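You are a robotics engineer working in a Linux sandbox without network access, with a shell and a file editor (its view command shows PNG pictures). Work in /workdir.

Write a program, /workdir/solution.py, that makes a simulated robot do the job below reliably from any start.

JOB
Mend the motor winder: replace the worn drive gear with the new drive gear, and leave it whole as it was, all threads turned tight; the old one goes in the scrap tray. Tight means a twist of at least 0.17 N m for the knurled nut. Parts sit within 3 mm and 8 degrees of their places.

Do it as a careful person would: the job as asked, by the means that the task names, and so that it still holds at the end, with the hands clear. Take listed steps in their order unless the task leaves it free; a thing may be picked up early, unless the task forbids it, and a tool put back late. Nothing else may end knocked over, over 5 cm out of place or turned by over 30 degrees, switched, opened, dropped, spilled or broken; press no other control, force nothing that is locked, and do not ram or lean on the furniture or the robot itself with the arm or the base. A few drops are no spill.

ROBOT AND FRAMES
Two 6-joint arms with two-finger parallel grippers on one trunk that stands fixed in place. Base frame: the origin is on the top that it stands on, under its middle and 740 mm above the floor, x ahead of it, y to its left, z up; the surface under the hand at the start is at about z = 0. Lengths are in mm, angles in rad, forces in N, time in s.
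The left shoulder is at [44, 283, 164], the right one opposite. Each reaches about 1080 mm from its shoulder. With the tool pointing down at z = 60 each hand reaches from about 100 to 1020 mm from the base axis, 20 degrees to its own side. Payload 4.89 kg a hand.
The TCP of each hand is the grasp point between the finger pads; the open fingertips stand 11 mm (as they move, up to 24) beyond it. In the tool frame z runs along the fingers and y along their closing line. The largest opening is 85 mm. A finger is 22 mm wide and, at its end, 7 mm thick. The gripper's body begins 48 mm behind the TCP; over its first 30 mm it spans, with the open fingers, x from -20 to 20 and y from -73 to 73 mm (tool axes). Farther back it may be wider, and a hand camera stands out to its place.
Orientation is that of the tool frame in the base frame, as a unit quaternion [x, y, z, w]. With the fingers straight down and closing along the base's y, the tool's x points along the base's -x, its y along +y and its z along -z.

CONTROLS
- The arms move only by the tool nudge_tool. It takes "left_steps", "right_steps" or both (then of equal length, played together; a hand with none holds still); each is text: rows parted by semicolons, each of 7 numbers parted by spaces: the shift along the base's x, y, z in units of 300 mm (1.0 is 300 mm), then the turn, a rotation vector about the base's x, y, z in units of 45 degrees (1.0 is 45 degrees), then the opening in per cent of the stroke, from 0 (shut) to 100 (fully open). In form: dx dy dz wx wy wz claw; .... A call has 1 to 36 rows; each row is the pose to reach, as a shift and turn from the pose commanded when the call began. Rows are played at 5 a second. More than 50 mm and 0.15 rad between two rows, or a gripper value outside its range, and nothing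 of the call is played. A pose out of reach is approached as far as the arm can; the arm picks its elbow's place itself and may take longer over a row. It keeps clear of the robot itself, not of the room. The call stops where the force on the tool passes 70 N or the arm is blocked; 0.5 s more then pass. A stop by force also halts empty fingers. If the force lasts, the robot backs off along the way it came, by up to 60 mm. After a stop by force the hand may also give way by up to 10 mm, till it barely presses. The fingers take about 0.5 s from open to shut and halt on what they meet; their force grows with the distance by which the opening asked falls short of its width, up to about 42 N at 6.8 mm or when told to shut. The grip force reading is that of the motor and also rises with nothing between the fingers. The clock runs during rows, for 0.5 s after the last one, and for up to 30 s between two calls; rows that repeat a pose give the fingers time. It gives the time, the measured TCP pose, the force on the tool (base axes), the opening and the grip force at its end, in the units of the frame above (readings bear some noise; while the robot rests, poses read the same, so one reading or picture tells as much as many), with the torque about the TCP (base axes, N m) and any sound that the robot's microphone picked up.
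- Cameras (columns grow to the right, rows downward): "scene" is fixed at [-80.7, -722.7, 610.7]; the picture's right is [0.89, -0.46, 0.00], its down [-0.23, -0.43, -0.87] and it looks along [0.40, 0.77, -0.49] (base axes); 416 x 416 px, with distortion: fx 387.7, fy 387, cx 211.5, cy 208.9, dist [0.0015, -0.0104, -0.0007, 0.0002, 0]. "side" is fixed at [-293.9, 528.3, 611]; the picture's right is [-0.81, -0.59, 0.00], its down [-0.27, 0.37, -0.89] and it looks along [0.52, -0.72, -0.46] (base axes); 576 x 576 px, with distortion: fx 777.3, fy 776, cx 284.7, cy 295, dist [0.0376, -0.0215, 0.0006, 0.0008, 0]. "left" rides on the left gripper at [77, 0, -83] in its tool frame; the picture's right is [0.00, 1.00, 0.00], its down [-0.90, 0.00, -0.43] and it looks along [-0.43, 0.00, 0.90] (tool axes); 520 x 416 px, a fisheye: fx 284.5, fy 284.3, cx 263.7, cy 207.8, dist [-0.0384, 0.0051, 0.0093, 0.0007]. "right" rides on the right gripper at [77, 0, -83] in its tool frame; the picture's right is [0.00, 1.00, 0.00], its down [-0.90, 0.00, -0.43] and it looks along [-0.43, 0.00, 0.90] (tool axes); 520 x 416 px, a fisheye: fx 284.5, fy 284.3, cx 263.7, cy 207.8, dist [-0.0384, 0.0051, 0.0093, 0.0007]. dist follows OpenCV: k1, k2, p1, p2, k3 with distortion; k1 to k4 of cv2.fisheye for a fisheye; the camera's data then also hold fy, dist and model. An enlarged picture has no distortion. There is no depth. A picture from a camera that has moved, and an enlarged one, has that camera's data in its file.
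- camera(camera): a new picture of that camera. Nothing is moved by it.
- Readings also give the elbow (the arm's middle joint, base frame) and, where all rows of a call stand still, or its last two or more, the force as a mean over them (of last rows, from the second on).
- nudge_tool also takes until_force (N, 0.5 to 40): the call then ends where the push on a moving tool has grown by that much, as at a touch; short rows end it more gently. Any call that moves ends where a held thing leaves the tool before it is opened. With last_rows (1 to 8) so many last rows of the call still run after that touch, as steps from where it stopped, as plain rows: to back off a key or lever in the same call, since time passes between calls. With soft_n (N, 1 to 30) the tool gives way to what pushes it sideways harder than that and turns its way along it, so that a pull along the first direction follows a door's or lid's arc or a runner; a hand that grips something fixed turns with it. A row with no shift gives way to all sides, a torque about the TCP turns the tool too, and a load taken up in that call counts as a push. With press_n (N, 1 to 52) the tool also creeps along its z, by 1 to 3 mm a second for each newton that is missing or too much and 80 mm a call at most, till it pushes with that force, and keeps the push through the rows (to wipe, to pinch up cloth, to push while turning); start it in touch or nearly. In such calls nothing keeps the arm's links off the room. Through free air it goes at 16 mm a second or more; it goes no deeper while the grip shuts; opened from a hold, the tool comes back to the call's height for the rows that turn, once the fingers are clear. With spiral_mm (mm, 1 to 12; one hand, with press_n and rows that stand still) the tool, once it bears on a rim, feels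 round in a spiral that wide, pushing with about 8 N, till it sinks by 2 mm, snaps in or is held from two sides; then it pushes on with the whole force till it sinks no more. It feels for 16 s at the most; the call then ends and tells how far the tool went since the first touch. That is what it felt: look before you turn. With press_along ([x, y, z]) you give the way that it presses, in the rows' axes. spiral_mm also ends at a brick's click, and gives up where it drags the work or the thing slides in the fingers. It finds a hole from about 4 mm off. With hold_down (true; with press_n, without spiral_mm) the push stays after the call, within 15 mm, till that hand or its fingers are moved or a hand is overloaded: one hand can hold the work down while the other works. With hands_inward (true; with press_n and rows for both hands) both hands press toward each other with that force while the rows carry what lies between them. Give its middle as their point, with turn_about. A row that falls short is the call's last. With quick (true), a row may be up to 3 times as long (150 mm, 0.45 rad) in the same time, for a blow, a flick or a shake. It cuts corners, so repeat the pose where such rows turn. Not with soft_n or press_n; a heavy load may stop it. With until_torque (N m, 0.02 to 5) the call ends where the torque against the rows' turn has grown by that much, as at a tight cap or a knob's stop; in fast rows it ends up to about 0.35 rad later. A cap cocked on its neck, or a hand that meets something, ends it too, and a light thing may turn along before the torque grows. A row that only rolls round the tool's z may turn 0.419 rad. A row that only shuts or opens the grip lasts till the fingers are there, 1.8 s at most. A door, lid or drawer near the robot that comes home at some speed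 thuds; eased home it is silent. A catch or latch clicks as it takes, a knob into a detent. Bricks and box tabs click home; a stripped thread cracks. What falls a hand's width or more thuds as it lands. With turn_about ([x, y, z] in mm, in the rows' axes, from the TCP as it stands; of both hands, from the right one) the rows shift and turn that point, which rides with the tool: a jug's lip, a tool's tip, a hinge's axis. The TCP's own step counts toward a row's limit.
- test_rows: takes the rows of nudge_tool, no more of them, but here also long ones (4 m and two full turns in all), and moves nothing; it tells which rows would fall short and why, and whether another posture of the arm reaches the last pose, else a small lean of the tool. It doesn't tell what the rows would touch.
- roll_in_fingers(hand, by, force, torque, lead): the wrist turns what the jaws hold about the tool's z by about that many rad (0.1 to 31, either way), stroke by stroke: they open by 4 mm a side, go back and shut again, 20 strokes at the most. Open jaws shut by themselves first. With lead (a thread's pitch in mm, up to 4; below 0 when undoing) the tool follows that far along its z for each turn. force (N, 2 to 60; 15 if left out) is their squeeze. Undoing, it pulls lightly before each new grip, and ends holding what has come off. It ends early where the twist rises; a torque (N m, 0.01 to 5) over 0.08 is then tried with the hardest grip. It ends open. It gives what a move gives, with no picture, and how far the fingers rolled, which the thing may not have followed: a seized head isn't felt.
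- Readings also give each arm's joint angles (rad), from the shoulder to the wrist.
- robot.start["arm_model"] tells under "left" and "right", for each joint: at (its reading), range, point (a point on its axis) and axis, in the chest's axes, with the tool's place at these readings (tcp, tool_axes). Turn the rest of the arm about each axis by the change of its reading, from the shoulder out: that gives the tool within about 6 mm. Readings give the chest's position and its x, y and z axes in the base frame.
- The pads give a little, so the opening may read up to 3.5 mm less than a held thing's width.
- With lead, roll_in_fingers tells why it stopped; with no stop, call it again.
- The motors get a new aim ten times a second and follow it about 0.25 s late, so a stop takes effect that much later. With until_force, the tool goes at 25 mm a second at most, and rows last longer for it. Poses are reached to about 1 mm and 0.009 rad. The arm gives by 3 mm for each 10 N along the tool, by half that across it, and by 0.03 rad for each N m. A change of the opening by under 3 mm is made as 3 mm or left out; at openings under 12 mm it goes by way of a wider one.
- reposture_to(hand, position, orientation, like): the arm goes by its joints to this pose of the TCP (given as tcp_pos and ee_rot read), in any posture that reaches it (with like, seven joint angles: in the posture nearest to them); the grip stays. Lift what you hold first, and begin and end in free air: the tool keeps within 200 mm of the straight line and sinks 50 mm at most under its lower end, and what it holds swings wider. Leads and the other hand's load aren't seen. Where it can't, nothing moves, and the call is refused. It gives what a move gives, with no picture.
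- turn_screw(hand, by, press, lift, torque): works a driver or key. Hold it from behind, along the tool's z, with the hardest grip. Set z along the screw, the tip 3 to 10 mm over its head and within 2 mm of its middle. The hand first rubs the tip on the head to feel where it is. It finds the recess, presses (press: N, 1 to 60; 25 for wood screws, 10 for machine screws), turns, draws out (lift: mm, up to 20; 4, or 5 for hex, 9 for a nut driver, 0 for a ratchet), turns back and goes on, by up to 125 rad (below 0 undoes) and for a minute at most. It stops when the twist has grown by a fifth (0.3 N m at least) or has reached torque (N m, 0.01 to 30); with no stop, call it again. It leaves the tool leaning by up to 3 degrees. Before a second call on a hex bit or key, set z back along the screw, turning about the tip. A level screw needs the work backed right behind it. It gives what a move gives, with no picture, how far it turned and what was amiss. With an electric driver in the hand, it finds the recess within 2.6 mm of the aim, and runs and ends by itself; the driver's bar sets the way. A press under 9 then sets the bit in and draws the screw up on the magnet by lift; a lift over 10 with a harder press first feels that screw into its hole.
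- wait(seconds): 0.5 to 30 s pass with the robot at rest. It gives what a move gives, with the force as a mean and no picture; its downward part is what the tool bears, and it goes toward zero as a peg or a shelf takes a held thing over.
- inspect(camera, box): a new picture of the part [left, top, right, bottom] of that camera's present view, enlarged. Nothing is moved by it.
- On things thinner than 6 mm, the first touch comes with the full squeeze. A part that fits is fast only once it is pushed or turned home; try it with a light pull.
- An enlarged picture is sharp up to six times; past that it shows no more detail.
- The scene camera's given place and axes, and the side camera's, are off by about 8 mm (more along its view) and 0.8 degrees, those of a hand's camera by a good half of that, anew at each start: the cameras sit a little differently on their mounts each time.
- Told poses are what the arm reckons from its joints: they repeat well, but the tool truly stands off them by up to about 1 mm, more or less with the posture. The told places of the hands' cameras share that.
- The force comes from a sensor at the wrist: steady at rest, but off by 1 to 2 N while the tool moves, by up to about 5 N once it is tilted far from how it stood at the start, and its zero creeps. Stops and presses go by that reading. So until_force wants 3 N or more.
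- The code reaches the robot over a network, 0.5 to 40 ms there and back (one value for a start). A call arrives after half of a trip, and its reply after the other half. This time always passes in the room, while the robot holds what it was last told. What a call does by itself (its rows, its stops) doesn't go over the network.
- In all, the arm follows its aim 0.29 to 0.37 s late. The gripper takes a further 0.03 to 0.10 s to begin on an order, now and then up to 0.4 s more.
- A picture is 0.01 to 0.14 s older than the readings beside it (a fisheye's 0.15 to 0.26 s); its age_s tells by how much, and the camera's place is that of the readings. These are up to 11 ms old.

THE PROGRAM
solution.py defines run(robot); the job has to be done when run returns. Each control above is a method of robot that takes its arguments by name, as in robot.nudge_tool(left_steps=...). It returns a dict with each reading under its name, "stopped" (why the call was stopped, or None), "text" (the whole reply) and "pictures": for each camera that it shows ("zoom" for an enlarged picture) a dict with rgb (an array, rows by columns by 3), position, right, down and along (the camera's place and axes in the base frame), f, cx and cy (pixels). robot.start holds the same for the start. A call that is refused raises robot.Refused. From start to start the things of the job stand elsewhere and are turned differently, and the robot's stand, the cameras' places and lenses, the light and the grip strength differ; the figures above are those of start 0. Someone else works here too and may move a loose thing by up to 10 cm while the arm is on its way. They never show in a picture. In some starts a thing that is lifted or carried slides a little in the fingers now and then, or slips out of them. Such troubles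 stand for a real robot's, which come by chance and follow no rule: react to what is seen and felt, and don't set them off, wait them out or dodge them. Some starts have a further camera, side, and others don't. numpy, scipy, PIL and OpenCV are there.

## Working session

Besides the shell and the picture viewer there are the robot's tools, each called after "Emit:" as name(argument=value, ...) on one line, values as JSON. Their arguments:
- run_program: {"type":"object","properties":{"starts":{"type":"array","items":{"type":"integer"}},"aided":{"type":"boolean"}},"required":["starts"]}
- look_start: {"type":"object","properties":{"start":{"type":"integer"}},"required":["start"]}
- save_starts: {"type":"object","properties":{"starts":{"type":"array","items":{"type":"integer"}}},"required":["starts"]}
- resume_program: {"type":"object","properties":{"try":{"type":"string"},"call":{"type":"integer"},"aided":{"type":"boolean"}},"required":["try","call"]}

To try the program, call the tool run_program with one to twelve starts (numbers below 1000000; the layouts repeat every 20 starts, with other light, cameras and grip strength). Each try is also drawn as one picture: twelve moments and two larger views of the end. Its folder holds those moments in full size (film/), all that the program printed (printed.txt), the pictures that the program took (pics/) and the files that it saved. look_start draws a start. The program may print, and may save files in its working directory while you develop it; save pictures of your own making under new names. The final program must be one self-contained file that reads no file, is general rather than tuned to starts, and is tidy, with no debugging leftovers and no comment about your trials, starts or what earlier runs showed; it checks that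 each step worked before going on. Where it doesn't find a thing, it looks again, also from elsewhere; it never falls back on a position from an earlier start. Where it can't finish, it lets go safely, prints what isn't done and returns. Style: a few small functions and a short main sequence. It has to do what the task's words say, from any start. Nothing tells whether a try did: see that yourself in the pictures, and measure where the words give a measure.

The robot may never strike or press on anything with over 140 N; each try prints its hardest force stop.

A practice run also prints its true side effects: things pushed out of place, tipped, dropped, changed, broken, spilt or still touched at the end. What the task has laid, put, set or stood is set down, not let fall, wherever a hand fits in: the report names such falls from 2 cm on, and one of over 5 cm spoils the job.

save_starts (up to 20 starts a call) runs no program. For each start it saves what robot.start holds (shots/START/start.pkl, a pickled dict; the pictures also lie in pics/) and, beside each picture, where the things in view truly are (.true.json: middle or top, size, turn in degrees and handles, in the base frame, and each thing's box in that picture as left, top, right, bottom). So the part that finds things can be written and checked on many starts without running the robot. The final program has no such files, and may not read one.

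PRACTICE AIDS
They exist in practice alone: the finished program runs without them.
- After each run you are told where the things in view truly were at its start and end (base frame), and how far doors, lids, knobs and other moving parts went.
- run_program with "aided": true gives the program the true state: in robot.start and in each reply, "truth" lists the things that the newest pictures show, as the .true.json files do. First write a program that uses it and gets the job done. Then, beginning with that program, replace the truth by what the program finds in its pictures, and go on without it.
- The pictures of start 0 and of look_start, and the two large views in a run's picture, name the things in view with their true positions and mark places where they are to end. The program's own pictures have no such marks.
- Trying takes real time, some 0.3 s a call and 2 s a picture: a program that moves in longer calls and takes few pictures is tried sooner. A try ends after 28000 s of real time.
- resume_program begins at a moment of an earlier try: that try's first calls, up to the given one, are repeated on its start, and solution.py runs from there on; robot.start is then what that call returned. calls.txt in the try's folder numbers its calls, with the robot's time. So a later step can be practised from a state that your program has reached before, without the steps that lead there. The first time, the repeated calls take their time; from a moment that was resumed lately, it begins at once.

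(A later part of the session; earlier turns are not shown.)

```bash
cd /workdir && ls && cat a_vision.py
```

```text
M.pkl
a_vision.py
b_job.py
col.py
core.py
dv.py
dv2.py
lg.sh
m1.png
m_scene.png
mk.sh
mock.py
mont.py
old
pics
runs
shots
solution.py
start0
t1.py
t2.py
t3.py
tab.py
tail.py
"""Swap the motor winder's worn drive gear for the new one, with the right hand and its camera.

Lengths are in mm, angles in degrees unless named otherwise, and poses are 4 x 4 matrices.
A part's frame stands at its foot, on its axis; the winder's stands on the table under its middle;
the hand's stands at the TCP with z up the wrist and the camera on its -x side.
"""
import itertools
from dataclasses import dataclass

import cv2
import numpy as np
from numpy.linalg import inv, norm
from scipy import ndimage
from scipy.optimize import least_squares
from scipy.spatial.transform import Rotation


# ---------------------------------------------------------------- poses

def motion(v):
    """The pose with the shift v[:3] and the rotation vector v[3:] (rad)."""
    T = np.eye(4)
    T[:3, :3] = cv2.Rodrigues(np.array(v[3:], float))[0]
    T[:3, 3] = v[:3]
    return T


def pose(x=0.0, y=0.0, z=0.0, yaw=0.0):
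    return motion([x, y, z, 0, 0, np.radians(yaw)])


def leaning(angle):
    return motion([0, 0, 0, 0, np.radians(angle), 0])


def rotvec(T):
    return Rotation.from_matrix(T[:3, :3]).as_rotvec()


def heading(T):
    """The yaw of T's y axis, counted within the wrist's range."""
    return (np.degrees(np.arctan2(-T[0, 1], T[1, 1])) + 135) % 360 - 135


def apply(T, points):
    return np.asarray(points) @ T[:3, :3].T + T[:3, 3]


def grid(step, x, y, z=0):
    """Shifts of up to x, y and z either way."""
    axes = [np.arange(-(half // step), half // step + 1) * step for half in (x, y, z)]
    return np.stack(np.meshgrid(*axes), -1).reshape(-1, 3)


# ---------------------------------------------------------------- shapes

@dataclass
class Shape:
    """Points and tangents along a thing's edges, and convex solids (rows of planes) that hide them."""
    points: np.ndarray
    tangents: np.ndarray
    solids: list

    def __add__(self, other):
        return Shape(np.r_[self.points, other.points], np.r_[self.tangents, other.tangents],
                     self.solids + other.solids)

    def __getitem__(self, chosen):
        return Shape(self.points[chosen], self.tangents[chosen], self.solids)

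    def at(self, T):
        back = inv(T)
        return Shape(apply(T, self.points), self.tangents @ T[:3, :3].T, [s @ back for s in self.solids])


def box(hx, hy, x=0.0, y=0.0):
    return np.array([[hx, hy], [-hx, hy], [-hx, -hy], [hx, -hy]]) + [x, y]


def ring(r, x=0.0, y=0.0, corners=24):
    angles = np.arange(corners) * 2 * np.pi / corners
    return np.c_[x + r * np.cos(angles), y + r * np.sin(angles)]


def edge(outline, z, step=2.0):
    """A level, closed edge."""
    points, tangents = [], []
    for a, b in zip(outline, np.roll(outline, -1, 0)):
        count = max(1, int(norm(b - a) / step))
        points += [[*(a + (b - a) * (i + 0.5) / count), z] for i in range(count)]
        tangents += [[*((b - a) / norm(b - a)), 0]] * count
    return Shape(np.array(points), np.array(tangents), [])


def solid(outline, low, high):
    """An upright convex prism whose edges are not looked for."""
    sides = np.roll(outline, -1, 0) - outline
    out = np.c_[sides[:, 1], -sides[:, 0]] / norm(sides, axis=1)[:, None]
    planes = np.r_[np.c_[out, 0 * out[:, 0], -(out * outline).sum(1)], [[0, 0, 1, -high], [0, 0, -1, low]]]
    return Shape(np.zeros((0, 3)), np.zeros((0, 3)), [planes])


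def prism(outline, low, high, step=2.0):
    return solid(outline, low, high) + edge(outline, low, step) + edge(outline, high, step)


def teeth():
    radii = np.array([22.2, 23.9, 25.36, 25.36, 23.9, 22.2])
    angles = np.arange(32)[:, None] * np.pi / 16 + np.array([-1.26, -1.0, -0.52, 0.52, 1.0, 1.26]) / radii
    return np.c_[(radii * np.cos(angles)).ravel(), (radii * np.sin(angles)).ravel()]


def finger(side, opening):
    gap = opening / 2
    return (solid(box(11.5, 4.3, 0, side * (gap + 3.7)), -24, 16)
            + solid(box(14, 12, 0, side * (gap + 13)), -4, 50)
            + solid(box(20, 32, 0, side * (gap + 32)), 18, 60))


CRANK_ARM = np.array([[23.9, 11.05], [-36.1, 7.57], [-36.1, -7.57], [23.9, -11.05]])
CRANK = (prism(CRANK_ARM, 0, 9, 1.5) + edge(box(4.6, 4.6), 9, 1)
         + solid(ring(10.7, 23.9), 0, 19.7) + solid(ring(9.1, 23.9), 0, 22.2) + edge(ring(9.1, 23.9), 22.2)
         + solid(ring(8.4, -36.1), 0, 28.8) + solid(ring(6.05, -36.1), 0, 32) + edge(ring(6.05, -36.1), 32))
NUT = prism(ring(12.5, corners=12), 4, 13, 1.2) + edge(ring(3.4, corners=16), 13)
COVER = (prism(box(17, 82), 0, 4.7) + prism(box(11.6, 11.6, 0, 20), 4.7, 18.5) + edge(ring(7.5, 0, -22), 4.7)
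         + edge(ring(3.6, 0, 72, 16), 4.7) + edge(ring(3.6, 0, -72, 16), 4.7))
GEAR = (solid(ring(22), 0, 8) + edge(teeth(), 8) + solid(ring(7), 0, 33) + edge(ring(6.4), 33.2)
        + prism(box(4.3, 4.3), 33.2, 42.9, 0.8))
TRAY = edge(box(54.7, 49.7), 29, 3) + edge(box(52.5, 47.5), 29, 3)
BODY = (prism(box(36, 92), 0, 4) + prism(box(29, 84), 41, 45) + solid(box(22, 74), 0, 41)
        + solid(ring(25, 0, 10), 46, 55))
for sx, sy in itertools.product((-1, 1), repeat=2):
    BODY += edge(ring(3.2, 28 * sx, 84 * sy, 12), 4.7)
WINDER = (BODY + GEAR[:0].at(pose(0, -22, 55)) + COVER.at(pose(0, 0, 66)) + NUT.at(pose(0, -72, 71))
          + NUT.at(pose(0, 72, 71)) + CRANK.at(pose(0, -22, 88)))


# ---------------------------------------------------------------- seeing

@dataclass
class Mounting:
    """The camera's pose on the tool, and the small tilt between the tool's told and true axes."""
    camera: np.ndarray
    tilt: np.ndarray

    def tool(self, told):
        T = self.tilt @ told
        T[:3, 3] = told[:3, 3]
        return T


class View:
    """An enlarged picture of the hand camera, with the tool's pose and the fingers as they stood."""

    def __init__(self, picture, told, opening, mounting):
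        self.image = cv2.GaussianBlur(picture["rgb"].astype(np.float32), (0, 0), 0.8)
        self.f, self.centre = picture["f"], np.array([picture["cx"], picture["cy"]])
        self.told, self.mounting = told, mounting
        self.in_front = (finger(1, opening) + finger(-1, opening)).at(told)
        self.grain = np.median(norm(np.gradient(self.image, axis=1), axis=2))
        self.fields = {}

    @property
    def tool(self):
        return self.mounting.tool(self.told)

    @property
    def eye(self):
        return self.tool @ self.mounting.camera

    def project(self, points):
        p = apply(inv(self.eye), points)
        return self.f * p[..., :2] / p[..., 2:] + self.centre

    def sample(self, points):
        """The colours at a sheet of points; not a number outside the picture."""
        uv = self.project(points).astype(np.float32)
        return cv2.remap(self.image, uv, None, cv2.INTER_LINEAR, borderValue=(np.nan,) * 3)

    def scale(self, point):
        """Pixels to a millimetre at that point."""
        return self.f / apply(inv(self.eye), point)[..., 2]

    def contrast(self, points):
        """How fast the colour changes, per millimetre, at a sheet of points."""
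        smooth = cv2.GaussianBlur(np.log(self.image + 25), (0, 0), 0.7)
        slope = cv2.dilate(norm(np.dstack(np.gradient(smooth, axis=(0, 1))), axis=2), np.ones((2, 2)))
        uv = self.project(points).astype(np.float32)
        return cv2.remap(slope, uv, None, cv2.INTER_LINEAR, borderValue=np.nan) * self.scale(points)

    def normals(self, shape):
        d = self.project(shape.points + 0.1 * shape.tangents) - self.project(shape.points)
        return np.c_[d[:, 1], -d[:, 0]] / norm(d, axis=1)[:, None]

    def open_to(self, points, solids):
        """Which of the points no solid hides."""
        free, rays = np.ones(len(points), bool), self.eye[:3, 3] - points
        for planes in solids:
            rate = rays @ planes[:, :3].T + 1e-9
            t = -(points @ planes[:, :3].T + planes[:, 3] + 0.25) / rate
            free &= np.where(rate < 0, t, 0).max(1, initial=0) >= np.where(rate > 0, t, 1).min(1, initial=1)
        return free

    def shows(self, shape):
        inside = (abs(self.project(shape.points) - 260) < 254).all(1)
        return inside & self.open_to(shape.points, shape.solids + self.in_front.solids)

    def field(self, blur):
        """Edge direction at each pixel as a double angle, about 1 long near a clear edge."""
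        blur = round(max(blur, 1.0) * 2) / 2
        if blur not in self.fields:
            smooth = cv2.GaussianBlur(np.log(self.image + 25), (0, 0), blur / 2)
            gy, gx = np.gradient(smooth * blur, axis=(0, 1))
            tensor = np.dstack([(gx * gx - gy * gy).sum(2), 2 * (gx * gy).sum(2), (gx * gx + gy * gy).sum(2)])
            tensor = cv2.GaussianBlur(tensor, (0, 0), blur / 2)
            self.fields[blur] = tensor[..., :2] / (tensor[..., 2:] + 0.005)
        return self.fields[blur]

    def match(self, shape, shifts, blur, most=120):
        """How well the shape's edges lie on the picture's after each of the shifts (blur in mm)."""
        shape = shape[self.open_to(shape.points, shape.solids)]
        shape = shape[::len(shape.points) // most + 1]
        n = self.normals(shape)
        uv = self.project(shape.points + shifts[:, None]).astype(np.float32)
        found = cv2.remap(self.field(blur * self.scale(shape.points.mean(0))), uv, None, cv2.INTER_LINEAR)
        return found.reshape(len(shifts), -1) @ np.c_[n[:, 0] ** 2 - n[:, 1] ** 2, 2 * n.prod(1)].ravel() / len(n)

    def edges(self, shape, reach):
        """Indices of the points in sight, the edge pixels within reach of them, normals and weights."""
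        seen = np.flatnonzero(self.shows(shape))
        if not len(seen):
            return seen, np.zeros((0, 2)), np.zeros((0, 2)), np.zeros(0)
        uv, n = self.project(shape.points[seen]), self.normals(shape[seen])
        steps = np.arange(-reach - 2, reach + 3)
        across = (uv[:, None] + steps[:, None] * n[:, None]).astype(np.float32)
        profile = cv2.remap(self.image, across, None, cv2.INTER_LINEAR, borderMode=cv2.BORDER_REPLICATE)
        slope = norm(profile[:, 2:] - profile[:, :-2], axis=2) / 2
        before, peak, after = slope[:, :-2], slope[:, 1:-1], slope[:, 2:]
        merit = np.sqrt(peak) * (peak >= before) * (peak >= after) * np.exp(-(steps[2:-2] / (reach + 0.7)) ** 2)
        best = np.arange(len(seen)), merit.argmax(1)
        bend = np.minimum(before + after - 2 * peak, -1e-6)[best]
        offset = steps[2:-2][best[1]] + np.clip((before - after)[best] / (2 * bend), -0.5, 0.5)
        weight = np.clip((peak[best] - 2 * self.grain) / (3 + 3 * self.grain), 0, 1) * (merit[best] > 0)
        return seen, uv + offset[:, None] * n, n, weight

    def misses(self, points, edges):
        seen, found, n, weight = edges
        return weight * ((self.project(points[seen]) - found) * n).sum(1)

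    def agreement(self, shape):
        """The share of the shape's edges that the picture shows where they should be."""
        seen, found, n, weight = self.edges(shape, 2)
        off = ((self.project(shape.points[seen]) - found) * n).sum(1)
        return (np.minimum(2 * weight, 1) * np.exp(-(off / 1.2) ** 2)).sum() / max(len(seen), 40)


def robust(misses, reach):
    """Residuals under which stray edges count for little."""
    return np.sign(misses) * np.sqrt(np.log1p((misses * 4 / reach) ** 2))


def refine(view, shape, start, slack, reaches=(4, 3, 2, 2)):
    """Fit a shape's pose to the picture; slack tells how far it may move along and about its axes."""
    v = np.zeros(6)
    for reach in reaches:
        edges = view.edges(shape.at(start @ motion(v * slack)), reach)
        v = least_squares(lambda v: np.r_[robust(view.misses(apply(start @ motion(v * slack), shape.points), edges),
                                                 reach), 1.5 * v], v, max_nfev=8).x
    return start @ motion(v * slack)


def best_fit(view, shape, poses, shifts, blur, most=120):
    scores = np.array([view.match(shape.at(T), shifts, blur, most) for T in poses])
    i, j = np.unravel_index(scores.argmax(), scores.shape)
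    return pose(*shifts[j]) @ poses[i]


STANDING = np.array([3, 3, 0.02, 1e-4, 1e-4, 0.1])
FREE = np.array([3, 3, 3, 0.03, 0.03, 0.1])


def search(view, shape, outline, symmetry, near, span):
    """The likeliest upright poses of a thing within span (x, y) of near, each with its agreement."""
    size = norm(shape.points[:, :2], axis=1).max()
    turn = np.degrees(3.5 / size) if outline is shape else symmetry
    poses = [pose(*near, yaw) for yaw in np.arange(0, symmetry, turn)]
    shifts = grid(3.5, *span)
    scores = np.array([view.match(outline.at(T), shifts, 3.5, 80) for T in poses])
    found = []
    for _ in range(3):
        i, j = np.unravel_index(scores.argmax(), scores.shape)
        scores[:, norm(shifts - shifts[j], axis=1) < 12] = -1
        half = min(turn, symmetry / 2)
        turns = [pose(*shifts[j]) @ poses[i] @ pose(yaw=a) for a in np.arange(-half, half, 40 / size)]
        T = refine(view, shape, best_fit(view, shape, turns, grid(0.7, 5, 5), 0.6, 400), STANDING)
        found.append((view.agreement(shape.at(T)), T))
    return found


def track(view, shape, guess, slack, span):
    """A thing's pose within the span and a few degrees of the guess, with its agreement."""
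    size = norm(shape.points[:, :2], axis=1).max()
    turns = [guess @ pose(yaw=a) for a in np.arange(-5, 6) * 35 / size]
    T = refine(view, shape, best_fit(view, shape, turns, grid(0.5, span, span), 0.5, 300), slack, (6, 4, 3, 2))
    return view.agreement(shape.at(T)), T


def squared(view, gear):
    """The gear's pose turned by whole teeth till its axes lie along the square on its top."""
    sheet = grid(0.125, 6, 6).reshape(97, 97, 3)
    gy, gx = np.gradient(np.nan_to_num(view.sample(apply(gear, sheet + [0, 0, 42.7]))), axis=(0, 1))
    slope = (gx + 1j * gy)[abs(norm(sheet, axis=2) - 4.6) < 1.2]
    turn = np.degrees(np.angle((slope ** 4 / (abs(slope) ** 2.5 + 1e-6)).sum())) / 4
    return gear @ pose(yaw=round(turn / 11.25) * 11.25)


def calibrate(views, rough):
    """Set the views' mounting so that they agree on the winder, and return the winder's pose."""
    mounting, told = views[0].mounting, views[0].mounting.camera
    edges = []
    for view in views:
        turns = [rough @ pose(yaw=a) for a in np.arange(-4.5, 5, 1.5)]
        apparent = best_fit(view, WINDER, turns, grid(2, 26, 26), 2, 200)
        apparent = best_fit(view, WINDER, [apparent], grid(2, 16, 16, 24), 1.5, 200)
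        edges.append(view.edges(WINDER.at(refine(view, WINDER, apparent, 3 * FREE, (8, 6, 4, 3, 2))), 2))

    def assume(v):
        mounting.camera = told @ motion([*8 * v[:3], *0.02 * v[3:6]])
        mounting.tilt = motion([0, 0, 0, *0.005 * v[6:8], 0])
        return rough @ pose(*20 * v[8:10], 0, 10 * v[10])

    def misses(v):
        points = apply(assume(v), WINDER.points)
        return np.concatenate([view.misses(points, e) for view, e in zip(views, edges)])

    v = least_squares(lambda v: np.r_[misses(v), v], np.zeros(11), loss="soft_l1").x
    for reach in (4, 3, 2, 2):
        winder = WINDER.at(assume(v))
        edges = [view.edges(winder, reach) for view in views]
        v = least_squares(lambda v: np.r_[robust(misses(v), reach), v], v, max_nfev=10).x
    return assume(v)
```

```bash
cd /workdir && cat b_job.py
```

```text
# ---------------------------------------------------------------- the hand

class Trouble(Exception):
    """A step did not work."""


class Lost(Trouble):
    """A part is not where it should be, on the table or in the fingers."""


def told_pose(reply, side="right"):
    T = pose(*reply[side + "_tcp_pos"])
    T[:3, :3] = Rotation.from_quat(reply[side + "_ee_rot"]).as_matrix() * [-1, 1, -1]
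    return T


def camera_pose(picture):
    T = pose(*picture["position"])
    T[:3, :3] = Rotation.from_matrix(np.c_[picture["right"], picture["down"], picture["along"]]).as_matrix()
    return T


def steps(a, b, length=45, least=1):
    """Rows that lead straight from pose a to pose b, the wrist rolling within its range."""
    start, end = (np.r_[T[:3, 3], rotvec(pose(yaw=-heading(T)) @ T)[:2], np.radians(heading(T))] for T in (a, b))
    count = max(least, int(max(norm((end - start)[:3]) / length, norm((end - start)[3:]) / 0.14)) + 1)
    return [[*(v - start)[:3], *np.degrees(rotvec(motion([0, 0, 0, 0, 0, v[5]]) @ motion([0, 0, 0, *v[3:5], 0]) @ inv(a)))]
            for v in np.linspace(start, end, count + 1)[1:]]


def text(rows, opening):
    """Rows of a shift (mm) and a turn (degrees) in the robot's own units."""
    return ";".join(" ".join(f"{v:.5f}" for v in [*np.divide(row, [300] * 3 + [45] * 3), opening / 0.85])
                    for row in rows)


def raised(T, z):
    """The pose T brought to the height z."""
    return pose(z=z - T[2, 3]) @ T


STILL = [[0] * 6]
CARRY_HEIGHT = 150


class Hand:
    """The right hand with its camera."""

    def __init__(self, robot):
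        self.robot, self.reply, self.opening = robot, robot.start, 85
        self.lens = robot.start["pictures"]["right"]
        self.told_camera = inv(told_pose(robot.start)) @ camera_pose(self.lens)
        self.mounting = Mounting(self.told_camera, np.eye(4))

    @property
    def pose(self):
        return self.mounting.tool(told_pose(self.reply))

    @property
    def twist(self):
        return self.reply["right_torque"][2]

    def play(self, rows, **options):
        """Play the rows and tell whether something stopped them."""
        self.reply = self.robot.nudge_tool(right_steps=text(rows, self.opening), **options)
        if self.opening == 0 and (self.reply["right_opening"] < 4 or "left the tool" in (self.reply["stopped"] or "")):
            raise Lost("the fingers are empty")
        return bool(self.reply["stopped"])

    def go(self, goal):
        rows = steps(self.pose, goal)
        if len(rows) > 36:
            self.play(rows[:len(rows) // 2])
            rows = steps(self.pose, goal)
        if self.play(rows) or norm((self.pose - goal)[:3, 3]) > 5:
            raise Trouble("the hand did not get to its place")

    def rise(self):
        if self.pose[2, 3] < CARRY_HEIGHT - 5:
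            self.go(raised(self.pose, CARRY_HEIGHT))

    def travel(self, goal):
        """Go over everything to a place above the goal."""
        self.rise()
        self.go(raised(goal, max(goal[2, 3], CARRY_HEIGHT)))

    def feel(self, goal, force=4):
        """Move gently toward the goal and tell whether the hand met something."""
        return self.play(steps(self.pose, goal, 4), until_force=force)

    def roll(self, angle, sink=0, **options):
        angles = np.linspace(0, angle, int(abs(angle) / 23.5) + 2)[not sink:]
        return self.play([[0, 0, -sink, 0, 0, a] for a in angles], **options)

    def open(self, opening):
        self.opening = opening
        self.play(STILL)

    def shut(self, width):
        self.open(0)
        if abs(self.reply["right_opening"] - width) > 3.5:
            raise Lost("the fingers did not shut on the part")
        return self.reply["right_opening"]

    def reaches(self, goal):
        rows = steps(self.pose, raised(goal, CARRY_HEIGHT), 100)
        rows = rows[-1::-4][::-1] + steps(self.pose, goal)[-1:]
        return "every row is in reach" in self.robot.test_rows(right_steps=text(rows, self.opening))["text"]

    def look(self, point, radius):
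        """An enlarged picture of what lies within the radius of the point."""
        self.play(STILL)
        ray = apply(inv(self.pose @ self.mounting.camera), point)
        angle = np.arctan2(norm(ray[:2]), ray[2])
        middle = self.lens["f"] * angle * ray[:2] / norm(ray[:2]) + [self.lens["cx"], self.lens["cy"]]
        half = np.clip(self.lens["f"] * np.arctan(radius / norm(ray)), 44, 200)
        middle = np.clip(middle, half, np.array(self.lens["rgb"].shape[1::-1]) - half)
        region = [int(v) for v in (*(middle - half), *(middle + half))]
        picture = self.robot.inspect(camera="right", box=region)["pictures"]["zoom"]
        told = camera_pose(picture) @ inv(self.told_camera)
        told[:3, 3] = self.reply["right_tcp_pos"]
        return View(picture, told, self.reply["right_opening"], self.mounting)


# ---------------------------------------------------------------- the things on the table

@dataclass(eq=False)
class Thing:
    name: str
    shape: Shape
    symmetry: float
    bounds: tuple
    outline: Shape = None
    grip: np.ndarray = None
    grip_turn: float = 180
    width: float = 0
    entry: float = 0
    yaw: float = 90
    pose: np.ndarray = None
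    seat: np.ndarray = None

    @property
    def size(self):
        return max(self.bounds[:2])

    @property
    def middle(self):
        return apply(self.pose, [0, 0, self.bounds[2] / 2])

    def block(self, margin=0):
        return prism(box(*np.add(self.bounds[:2], margin)), -1, self.bounds[2] + margin, 12)

    def distance(self, points):
        beyond = abs(apply(inv(self.pose), points)) - self.bounds
        return np.maximum(norm(np.maximum(beyond[..., :2], 0), axis=-1), 2 * beyond[..., 2])


HAND_HULL = np.array([[x + sx * hx, sy * hy, z] for sx in (-1, 0, 1) for sy in (-1, -0.5, 0.5, 1)
                      for x, hx, hy, z in ((0, 11, 30, -22), (0, 14, 46, 0), (0, 20, 73, 45), (-77, 24, 24, 60))])

ROBOT_PARTS = [(0, 0, 190), (44, 283, 260), (44, -283, 240)]


class Table:
    """Tells how much room is left by the known things and by whatever else the pictures show."""

    def __init__(self, views, things):
        self.things = things
        sheet = (grid(2, 210, 340) + [230, 0, 0]).reshape(341, 211, 3)
        contrast = np.ma.median(np.ma.masked_invalid([view.contrast(sheet) for view in views]), axis=0).filled(1)
        patches = ndimage.label(ndimage.binary_opening(contrast < 0.08, iterations=2))[0]
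        free = patches == np.bincount(patches[patches > 0]).argmax()
        known = [thing.block(8).at(thing.pose).solids[0] for thing in things]
        free |= ~views[0].open_to(sheet.reshape(-1, 3), known).reshape(free.shape)
        free = np.pad(free, 60)
        self.free = 2 * (ndimage.distance_transform_edt(free) - ndimage.distance_transform_edt(~free))

    def room(self, points, without):
        """The least room round each set of points; unknown things count as higher the wider they are."""
        cells = [(points[..., 1] + 460) / 2, (points[..., 0] + 100) / 2]
        room = ndimage.map_coordinates(self.free, cells, order=1, cval=-99) + np.maximum(points[..., 2] - 40, 0) / 2
        for thing in self.things:
            if thing not in without:
                room = np.minimum(room, thing.distance(points))
        return room.min(-1)

    def spots(self, part, held, hand):
        """Places to lay a held part down, the roomiest and the nearest to the hand first."""
        shifts, ranked = grid(10, 150, 260) + [260, 0, 0], []
        points = np.r_[part.block().points, apply(inv(held), HAND_HULL)]
        way = norm(shifts[:, :2] - hand[:2, 3], axis=1)
        for x, y, distance in ROBOT_PARTS:
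            way += 3 * np.maximum(distance - norm(shifts[:, :2] - [x, y], axis=1), 0)
        for yaw in range(0, 181, 30):
            turn = yaw + heading(held)
            room = self.room(apply(pose(yaw=turn), points) + shifts[:, None], [part])
            cost = way + abs(yaw - np.clip(heading(hand), 0, 120)) / 2 + 8 * np.maximum(35 - room, 0)
            ranked += [(cost[i], pose(*shifts[i], turn)) for i in np.flatnonzero(room > 8)]
        offered = []
        for _, spot in sorted(ranked, key=lambda entry: entry[0]):
            if all(norm((spot - other)[:3, 3]) > 35 for other in offered):
                offered.append(spot)
                yield spot


# ---------------------------------------------------------------- the job

OVERLOOKS = [pose(265, 10, 400) @ leaning(12), pose(250, -70, 370) @ leaning(8), pose(330, 60, 380) @ leaning(18)]
TILES = [[220, -170, 0], [220, 20, 0], [220, 200, 0]]
SURE = 0.55
STROKE = (-105, 195)
PITCH = 1.0
THREAD = 5.5
TIGHT = 0.27


def gear(name):
    return Thing(name, GEAR, 90, (26, 26, 43), edge(ring(24, corners=48), 8), pose(z=42), 45, 14, 20)


def nut(name):
    return Thing(name, NUT, 30, (13, 13, 13), NUT, pose(z=27, yaw=15), 30, 24.25, 12, -90)


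class Job:
    def __init__(self, robot):
        self.hand = Hand(robot)
        self.winder = Thing("winder", WINDER, 360, (36, 92, 83), WINDER)
        self.tray = Thing("scrap tray", TRAY, 180, (56, 51, 30), TRAY)
        self.crank = Thing("crank", CRANK, 360, (45, 12, 32), CRANK, pose(z=24.5), 180, 20.4, 10, 0)
        self.cover = Thing("cover", COVER, 360, (17, 82, 19), COVER, pose(0, 20, 31, 90), 180, 24.1, 22)
        self.nuts = [nut("right nut"), nut("left nut")]
        self.worn, self.new = gear("worn gear"), gear("new gear")
        self.table = self.view = self.held = None

    # ---- looking

    def survey(self, overlook):
        self.hand.travel(overlook)
        return [self.hand.look(tile, 210) for tile in TILES]

    def candidates(self, thing, views):
        """Poses at which the survey may show the thing, the likeliest first."""
        found = [entry for view, tile in zip(views, TILES)
                 for entry in search(view, thing.shape, thing.outline, thing.symmetry, tile, (180, 110))]
        return [T for _, T in sorted(found, key=lambda entry: -entry[0])]

    def find_winder(self):
        """Find the winder and calibrate the camera on it; returns the survey that showed it."""
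        hand = self.hand
        for overlook in OVERLOOKS:
            hand.mounting.camera = hand.told_camera
            views, close = self.survey(overlook), []
            rough = self.candidates(self.winder, views)[0]
            for yaw, y, z in ((180, 45, 190), (180, -45, 160), (90, 0, 170), (0, -45, 190), (0, 45, 160)):
                hand.travel(pose(*apply(rough, [0, y, z]), yaw))
                close.append(hand.look(apply(rough, [0, 0, 60]), 115))
            self.winder.pose = calibrate(close, rough)
            if np.median([view.agreement(WINDER.at(self.winder.pose)) for view in close]) > SURE:
                return views
        raise Trouble("the winder was not found")

    def prepare(self):
        """Put the left hand aside, find the things and map the table."""
        hand = self.hand
        aside = steps(told_pose(hand.reply, "left"), pose(480, 290, 480), least=12)
        hand.play(steps(hand.pose, OVERLOOKS[0], least=12), left_steps=text(aside, 85))
        views = self.find_winder()
        for part, place in ((self.crank, (0, -22, 88)), (self.cover, (0, 0, 66)), (self.worn, (0, -22, 55)),
                            (self.nuts[0], (0, -72, 71)), (self.nuts[1], (0, 72, 71))):
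            part.pose = part.seat = self.winder.pose @ pose(*place)
        self.new.seat = self.worn.seat
        for thing in (self.tray, self.new):
            thing.pose = self.candidates(thing, views)[0]
        self.table = Table(views, [self.winder, self.tray, self.new, self.worn, self.cover, self.crank, *self.nuts])

    def find(self, thing):
        """Search the table for a thing that is not where it was."""
        twins = [other.pose for other in self.table.things if other.shape is thing.shape and other is not thing]
        seats = [] if thing.seat is None else [pose(z=THREAD * (thing.shape is NUT)) @ thing.seat]
        for overlook in OVERLOOKS:
            for guess in seats + self.candidates(thing, self.survey(overlook))[:6]:
                view = self.hand.look(guess[:3, 3], thing.size + 25)
                found = search(view, thing.shape, thing.outline, thing.symmetry, guess[:3, 3], (10, 10))
                agreement, T = max(found, key=lambda entry: entry[0])
                if agreement > SURE and all(norm((T - twin)[:2, 3]) > 20 for twin in twins):
                    thing.pose = T
                    return
        raise Trouble(f"the {thing.name} was not found")

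    def sees(self, thing, margin=22, span=5, behind=None):
        """Measure a standing thing's pose anew, and tell whether it is there."""
        self.view = self.hand.look(thing.middle, thing.size + margin)
        if behind:
            self.view.in_front += behind.shape.at(behind.pose)
        agreement, found = track(self.view, thing.shape, thing.pose, STANDING, span)
        if agreement > SURE:
            thing.pose = found
        return agreement > SURE

    def see_held(self, part):
        """Measure how the part sits in the fingers."""
        part.pose = self.hand.pose @ self.held
        view = self.hand.look(part.middle, part.size + 8)
        agreement, found = track(view, part.shape, view.tool @ self.held, FREE, 5)
        if agreement > 0.4:
            part.pose, self.held = found, inv(view.tool) @ found

    # ---- taking up and laying down

    def choose(self, goals, without):
        """The handiest of the hand poses that has room and is in reach."""
        def cost(goal):
            room = self.table.room(apply(goal, HAND_HULL[HAND_HULL[:, 2] > -5]), without)
            lean = np.degrees(np.arccos(min(goal[2, 2], 1)))
            return abs(heading(goal) - 80) + 5 * lean + 15 * max(12 - room, 0)

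        for goal in sorted((T for T in goals if -95 < heading(T) < 190), key=cost):
            if self.hand.reaches(goal):
                return goal
        raise Trouble("the place is out of reach")

    def grips(self, part, leans=(0, -12, 12, -24, 24, 36)):
        return [part.pose @ part.grip @ pose(0, 0, -12, yaw) @ leaning(lean) @ pose(z=12 + abs(lean) / 6)
                for yaw in np.arange(0, 360, part.grip_turn) for lean in leans]

    def grip_near(self, part, goal):
        return min(self.grips(part), key=lambda grip: norm(rotvec(inv(grip) @ goal)))

    def grasp(self, part, goal):
        """Come down on the part with a last look at it, and shut the fingers."""
        hand = self.hand
        hand.go(pose(z=22) @ goal)
        if not self.sees(part, span=3):
            raise Lost(f"the {part.name} has moved")
        goal = self.grip_near(part, goal)
        hand.go(pose(z=14) @ goal)
        if hand.feel(goal, 8):
            raise Lost(f"the fingers met something at the {part.name}")
        self.shut_on(part, part.shape is NUT)

    def shut_on(self, part, on_flats):
        """Shut the fingers; on a nut's corners, try again a little further round."""
        hand = self.hand
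        further = part.pose @ pose(yaw=15 * np.sign(45 - heading(hand.pose))) @ inv(part.pose)
        for _ in range(2 * on_flats):
            if hand.shut(part.width) < part.width:
                break
            hand.open(part.width + 10)
            hand.go(further @ hand.pose)
        else:
            hand.shut(part.width)
        self.held = inv(hand.pose) @ part.pose

    def fetch(self, part):
        """Take a part from the table."""
        hand = self.hand
        hand.opening = part.width + 20
        hand.travel(pose(*self.winder.pose[:3, 3], np.clip(heading(hand.pose), -90, 180)))
        goal = self.choose(self.grips(part), [part])
        hand.travel(goal)
        if not self.sees(part, 40, 8):
            raise Lost(f"the {part.name} has moved")
        if part.shape is GEAR:
            part.pose = squared(self.view, part.pose)
        self.grasp(part, self.grip_near(part, goal))
        hand.rise()

    def set_down(self, part, place):
        """Lower the held part to the place, and let go if it bears there."""
        hand = self.hand
        hand.go(pose(z=45) @ place @ inv(self.held))
        self.see_held(part)
        hand.feel(pose(z=-5) @ place @ inv(self.held))
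        rests = self.bears(part, place)
        if rests:
            part.pose = pose(*part.pose[:2, 3], place[2, 3], heading(part.pose))
            hand.open(part.width + 12)
        hand.rise()
        return rests

    def bears(self, part, place):
        """Tell whether the held part is down at the place's height; it may have slid in the fingers."""
        part.pose = self.hand.pose @ self.held
        if abs((part.pose - place)[2, 3]) > 2:
            self.see_held(part)
        return abs((part.pose - place)[2, 3]) < 2.5

    def park(self, part):
        hand = self.hand
        for spot in itertools.islice(self.table.spots(part, self.held, hand.pose), 12):
            if hand.reaches(spot @ inv(self.held)):
                hand.travel(spot @ inv(self.held))
                if self.set_down(part, spot):
                    return
        raise Trouble(f"there is no place for the {part.name}")

    def scrap(self, part):
        hand, tray = self.hand, self.tray
        for _ in range(3):
            goals = [pose(*tray.pose[:2, 3], 46, yaw) @ leaning(lean)
                     for yaw in range(0, 360, 45) for lean in (0, -12, 12, -24, 24)]
            hand.travel(self.choose(goals, [part, tray]))
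            part.pose = hand.pose @ self.held
            if not self.sees(tray, 50, 8, part):
                self.find(tray)
            elif self.set_down(part, pose(*(tray.pose - part.pose)[:3, 3] + [0, 0, 4]) @ part.pose):
                if self.sees(tray, 50, 30, part) and self.sees(part) and norm((tray.pose - part.pose)[:2, 3]) < 32:
                    return
                raise Lost(f"the {part.name} is not in the tray")
        raise Trouble(f"the {part.name} does not go into the tray")

    # ---- at the winder

    def take_off(self, part):
        """Grip a part that sits on the winder, noting just where it sits, and draw it off."""
        hand = self.hand
        hand.opening = part.width + 14
        goal = min(self.grips(part, [0]), key=lambda grip: abs(heading(grip) - part.yaw))
        hand.travel(goal)
        self.grasp(part, goal)
        part.seat = raised(part.pose, part.seat[2, 3])
        if part.shape is NUT:
            self.unscrew(part)
        elif hand.feel(pose(z=part.entry + 3) @ hand.pose, 12):
            raise Trouble(f"the {part.name} does not come off")
        hand.rise()

    def put_on(self, part, depth=0):
        """Thread the held part on to its seat, or to within the depth of it."""
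        hand = self.hand
        seats = [pose(z=depth) @ part.seat @ pose(yaw=a) for a in np.arange(0, 360, part.symmetry)]
        seat = min(seats, key=lambda seat: abs(heading(seat @ inv(self.held)) - part.yaw))
        hand.travel(seat @ inv(self.held))
        for attempt in range(5):
            hand.go(pose(z=part.entry - depth + 14) @ seat @ inv(self.held))
            self.see_held(part)
            hand.go(pose(z=part.entry - depth + 4) @ seat @ inv(self.held))
            hand.feel(pose(z=-4) @ seat @ inv(self.held), 6)
            if attempt and not self.bears(part, seat):
                hand.play(STILL * 2, press_n=8, spiral_mm=2, press_along=[0, 0, -1])
            if self.bears(part, seat):
                part.pose = seat
                hand.open(part.width + 10)
                return
            hand.feel(pose(z=10) @ hand.pose, 15)
        raise Trouble(f"the {part.name} does not go on")

    def regrip(self, part, yaw, height, on_flats=False):
        """Take a nut anew with the wrist turned back to the yaw."""
        hand = self.hand
        if hand.opening == 0:
            hand.open(part.width + 10)
        hand.roll(yaw - heading(hand.pose))
        part.pose = pose(*part.seat[:2, 3], part.seat[2, 3] + height, yaw - 15)
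        hand.go(part.pose @ part.grip)
        self.shut_on(part, on_flats)

    def unscrew(self, part):
        hand, height = self.hand, 0
        for _ in range(12):
            turn = STROKE[1] - heading(hand.pose)
            hand.roll(turn)
            height += PITCH * turn / 360
            if height > THREAD + 0.7 and not hand.feel(pose(z=part.entry) @ hand.pose, 6):
                return
            self.regrip(part, STROKE[0], min(height, THREAD + 0.5), height > THREAD - 0.2)
        raise Trouble(f"the {part.name} does not come off")

    def screw_on(self, part):
        hand, height = self.hand, THREAD
        self.put_on(part, height)
        for _ in range(14):
            self.regrip(part, STROKE[1], max(height, 0))
            if hand.roll(STROKE[0] - heading(hand.pose), 0.8 * (height > 1), until_torque=0.12) and self.tighten():
                part.pose = part.seat
                return
            height -= PITCH * (STROKE[1] - heading(hand.pose)) / 360
        raise Trouble(f"the {part.name} does not get tight")

    def tighten(self):
        """Turn on in small steps, and tell whether the twist has held at the mark for two of them."""
        hand, before = self.hand, 0
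        for _ in range(20):
            if heading(hand.pose) < STROKE[0]:
                break
            hand.roll(-4)
            if min(before, hand.twist) > TIGHT:
                return True
            before = hand.twist
        return False

    # ---- whole steps

    def bring(self, part, deliver):
        """Take the part from wherever it is and deliver it, seeking it again if it is lost on the way."""
        for _ in range(5):
            try:
                (self.take_off if part.pose[2, 3] > 50 else self.fetch)(part)
                deliver(part)
                self.let_go()
                return
            except Lost:
                self.let_go()
                self.find(part)
        raise Trouble(f"the {part.name} keeps getting lost")

    def let_go(self):
        if self.hand.opening == 0:
            self.hand.open(36)
        self.hand.rise()



def plan(job):
    return ([(job.prepare,)] + [(job.bring, p, job.park) for p in (job.crank, *job.nuts, job.cover)]
            + [(job.bring, job.worn, job.scrap), (job.bring, job.new, job.put_on), (job.bring, job.cover, job.put_on)]
            + [(job.bring, p, job.screw_on) for p in job.nuts] + [(job.bring, job.crank, job.put_on)])


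def run(robot):
    job = Job(robot)
    for step, *arguments in plan(job):
        step(*arguments)
```

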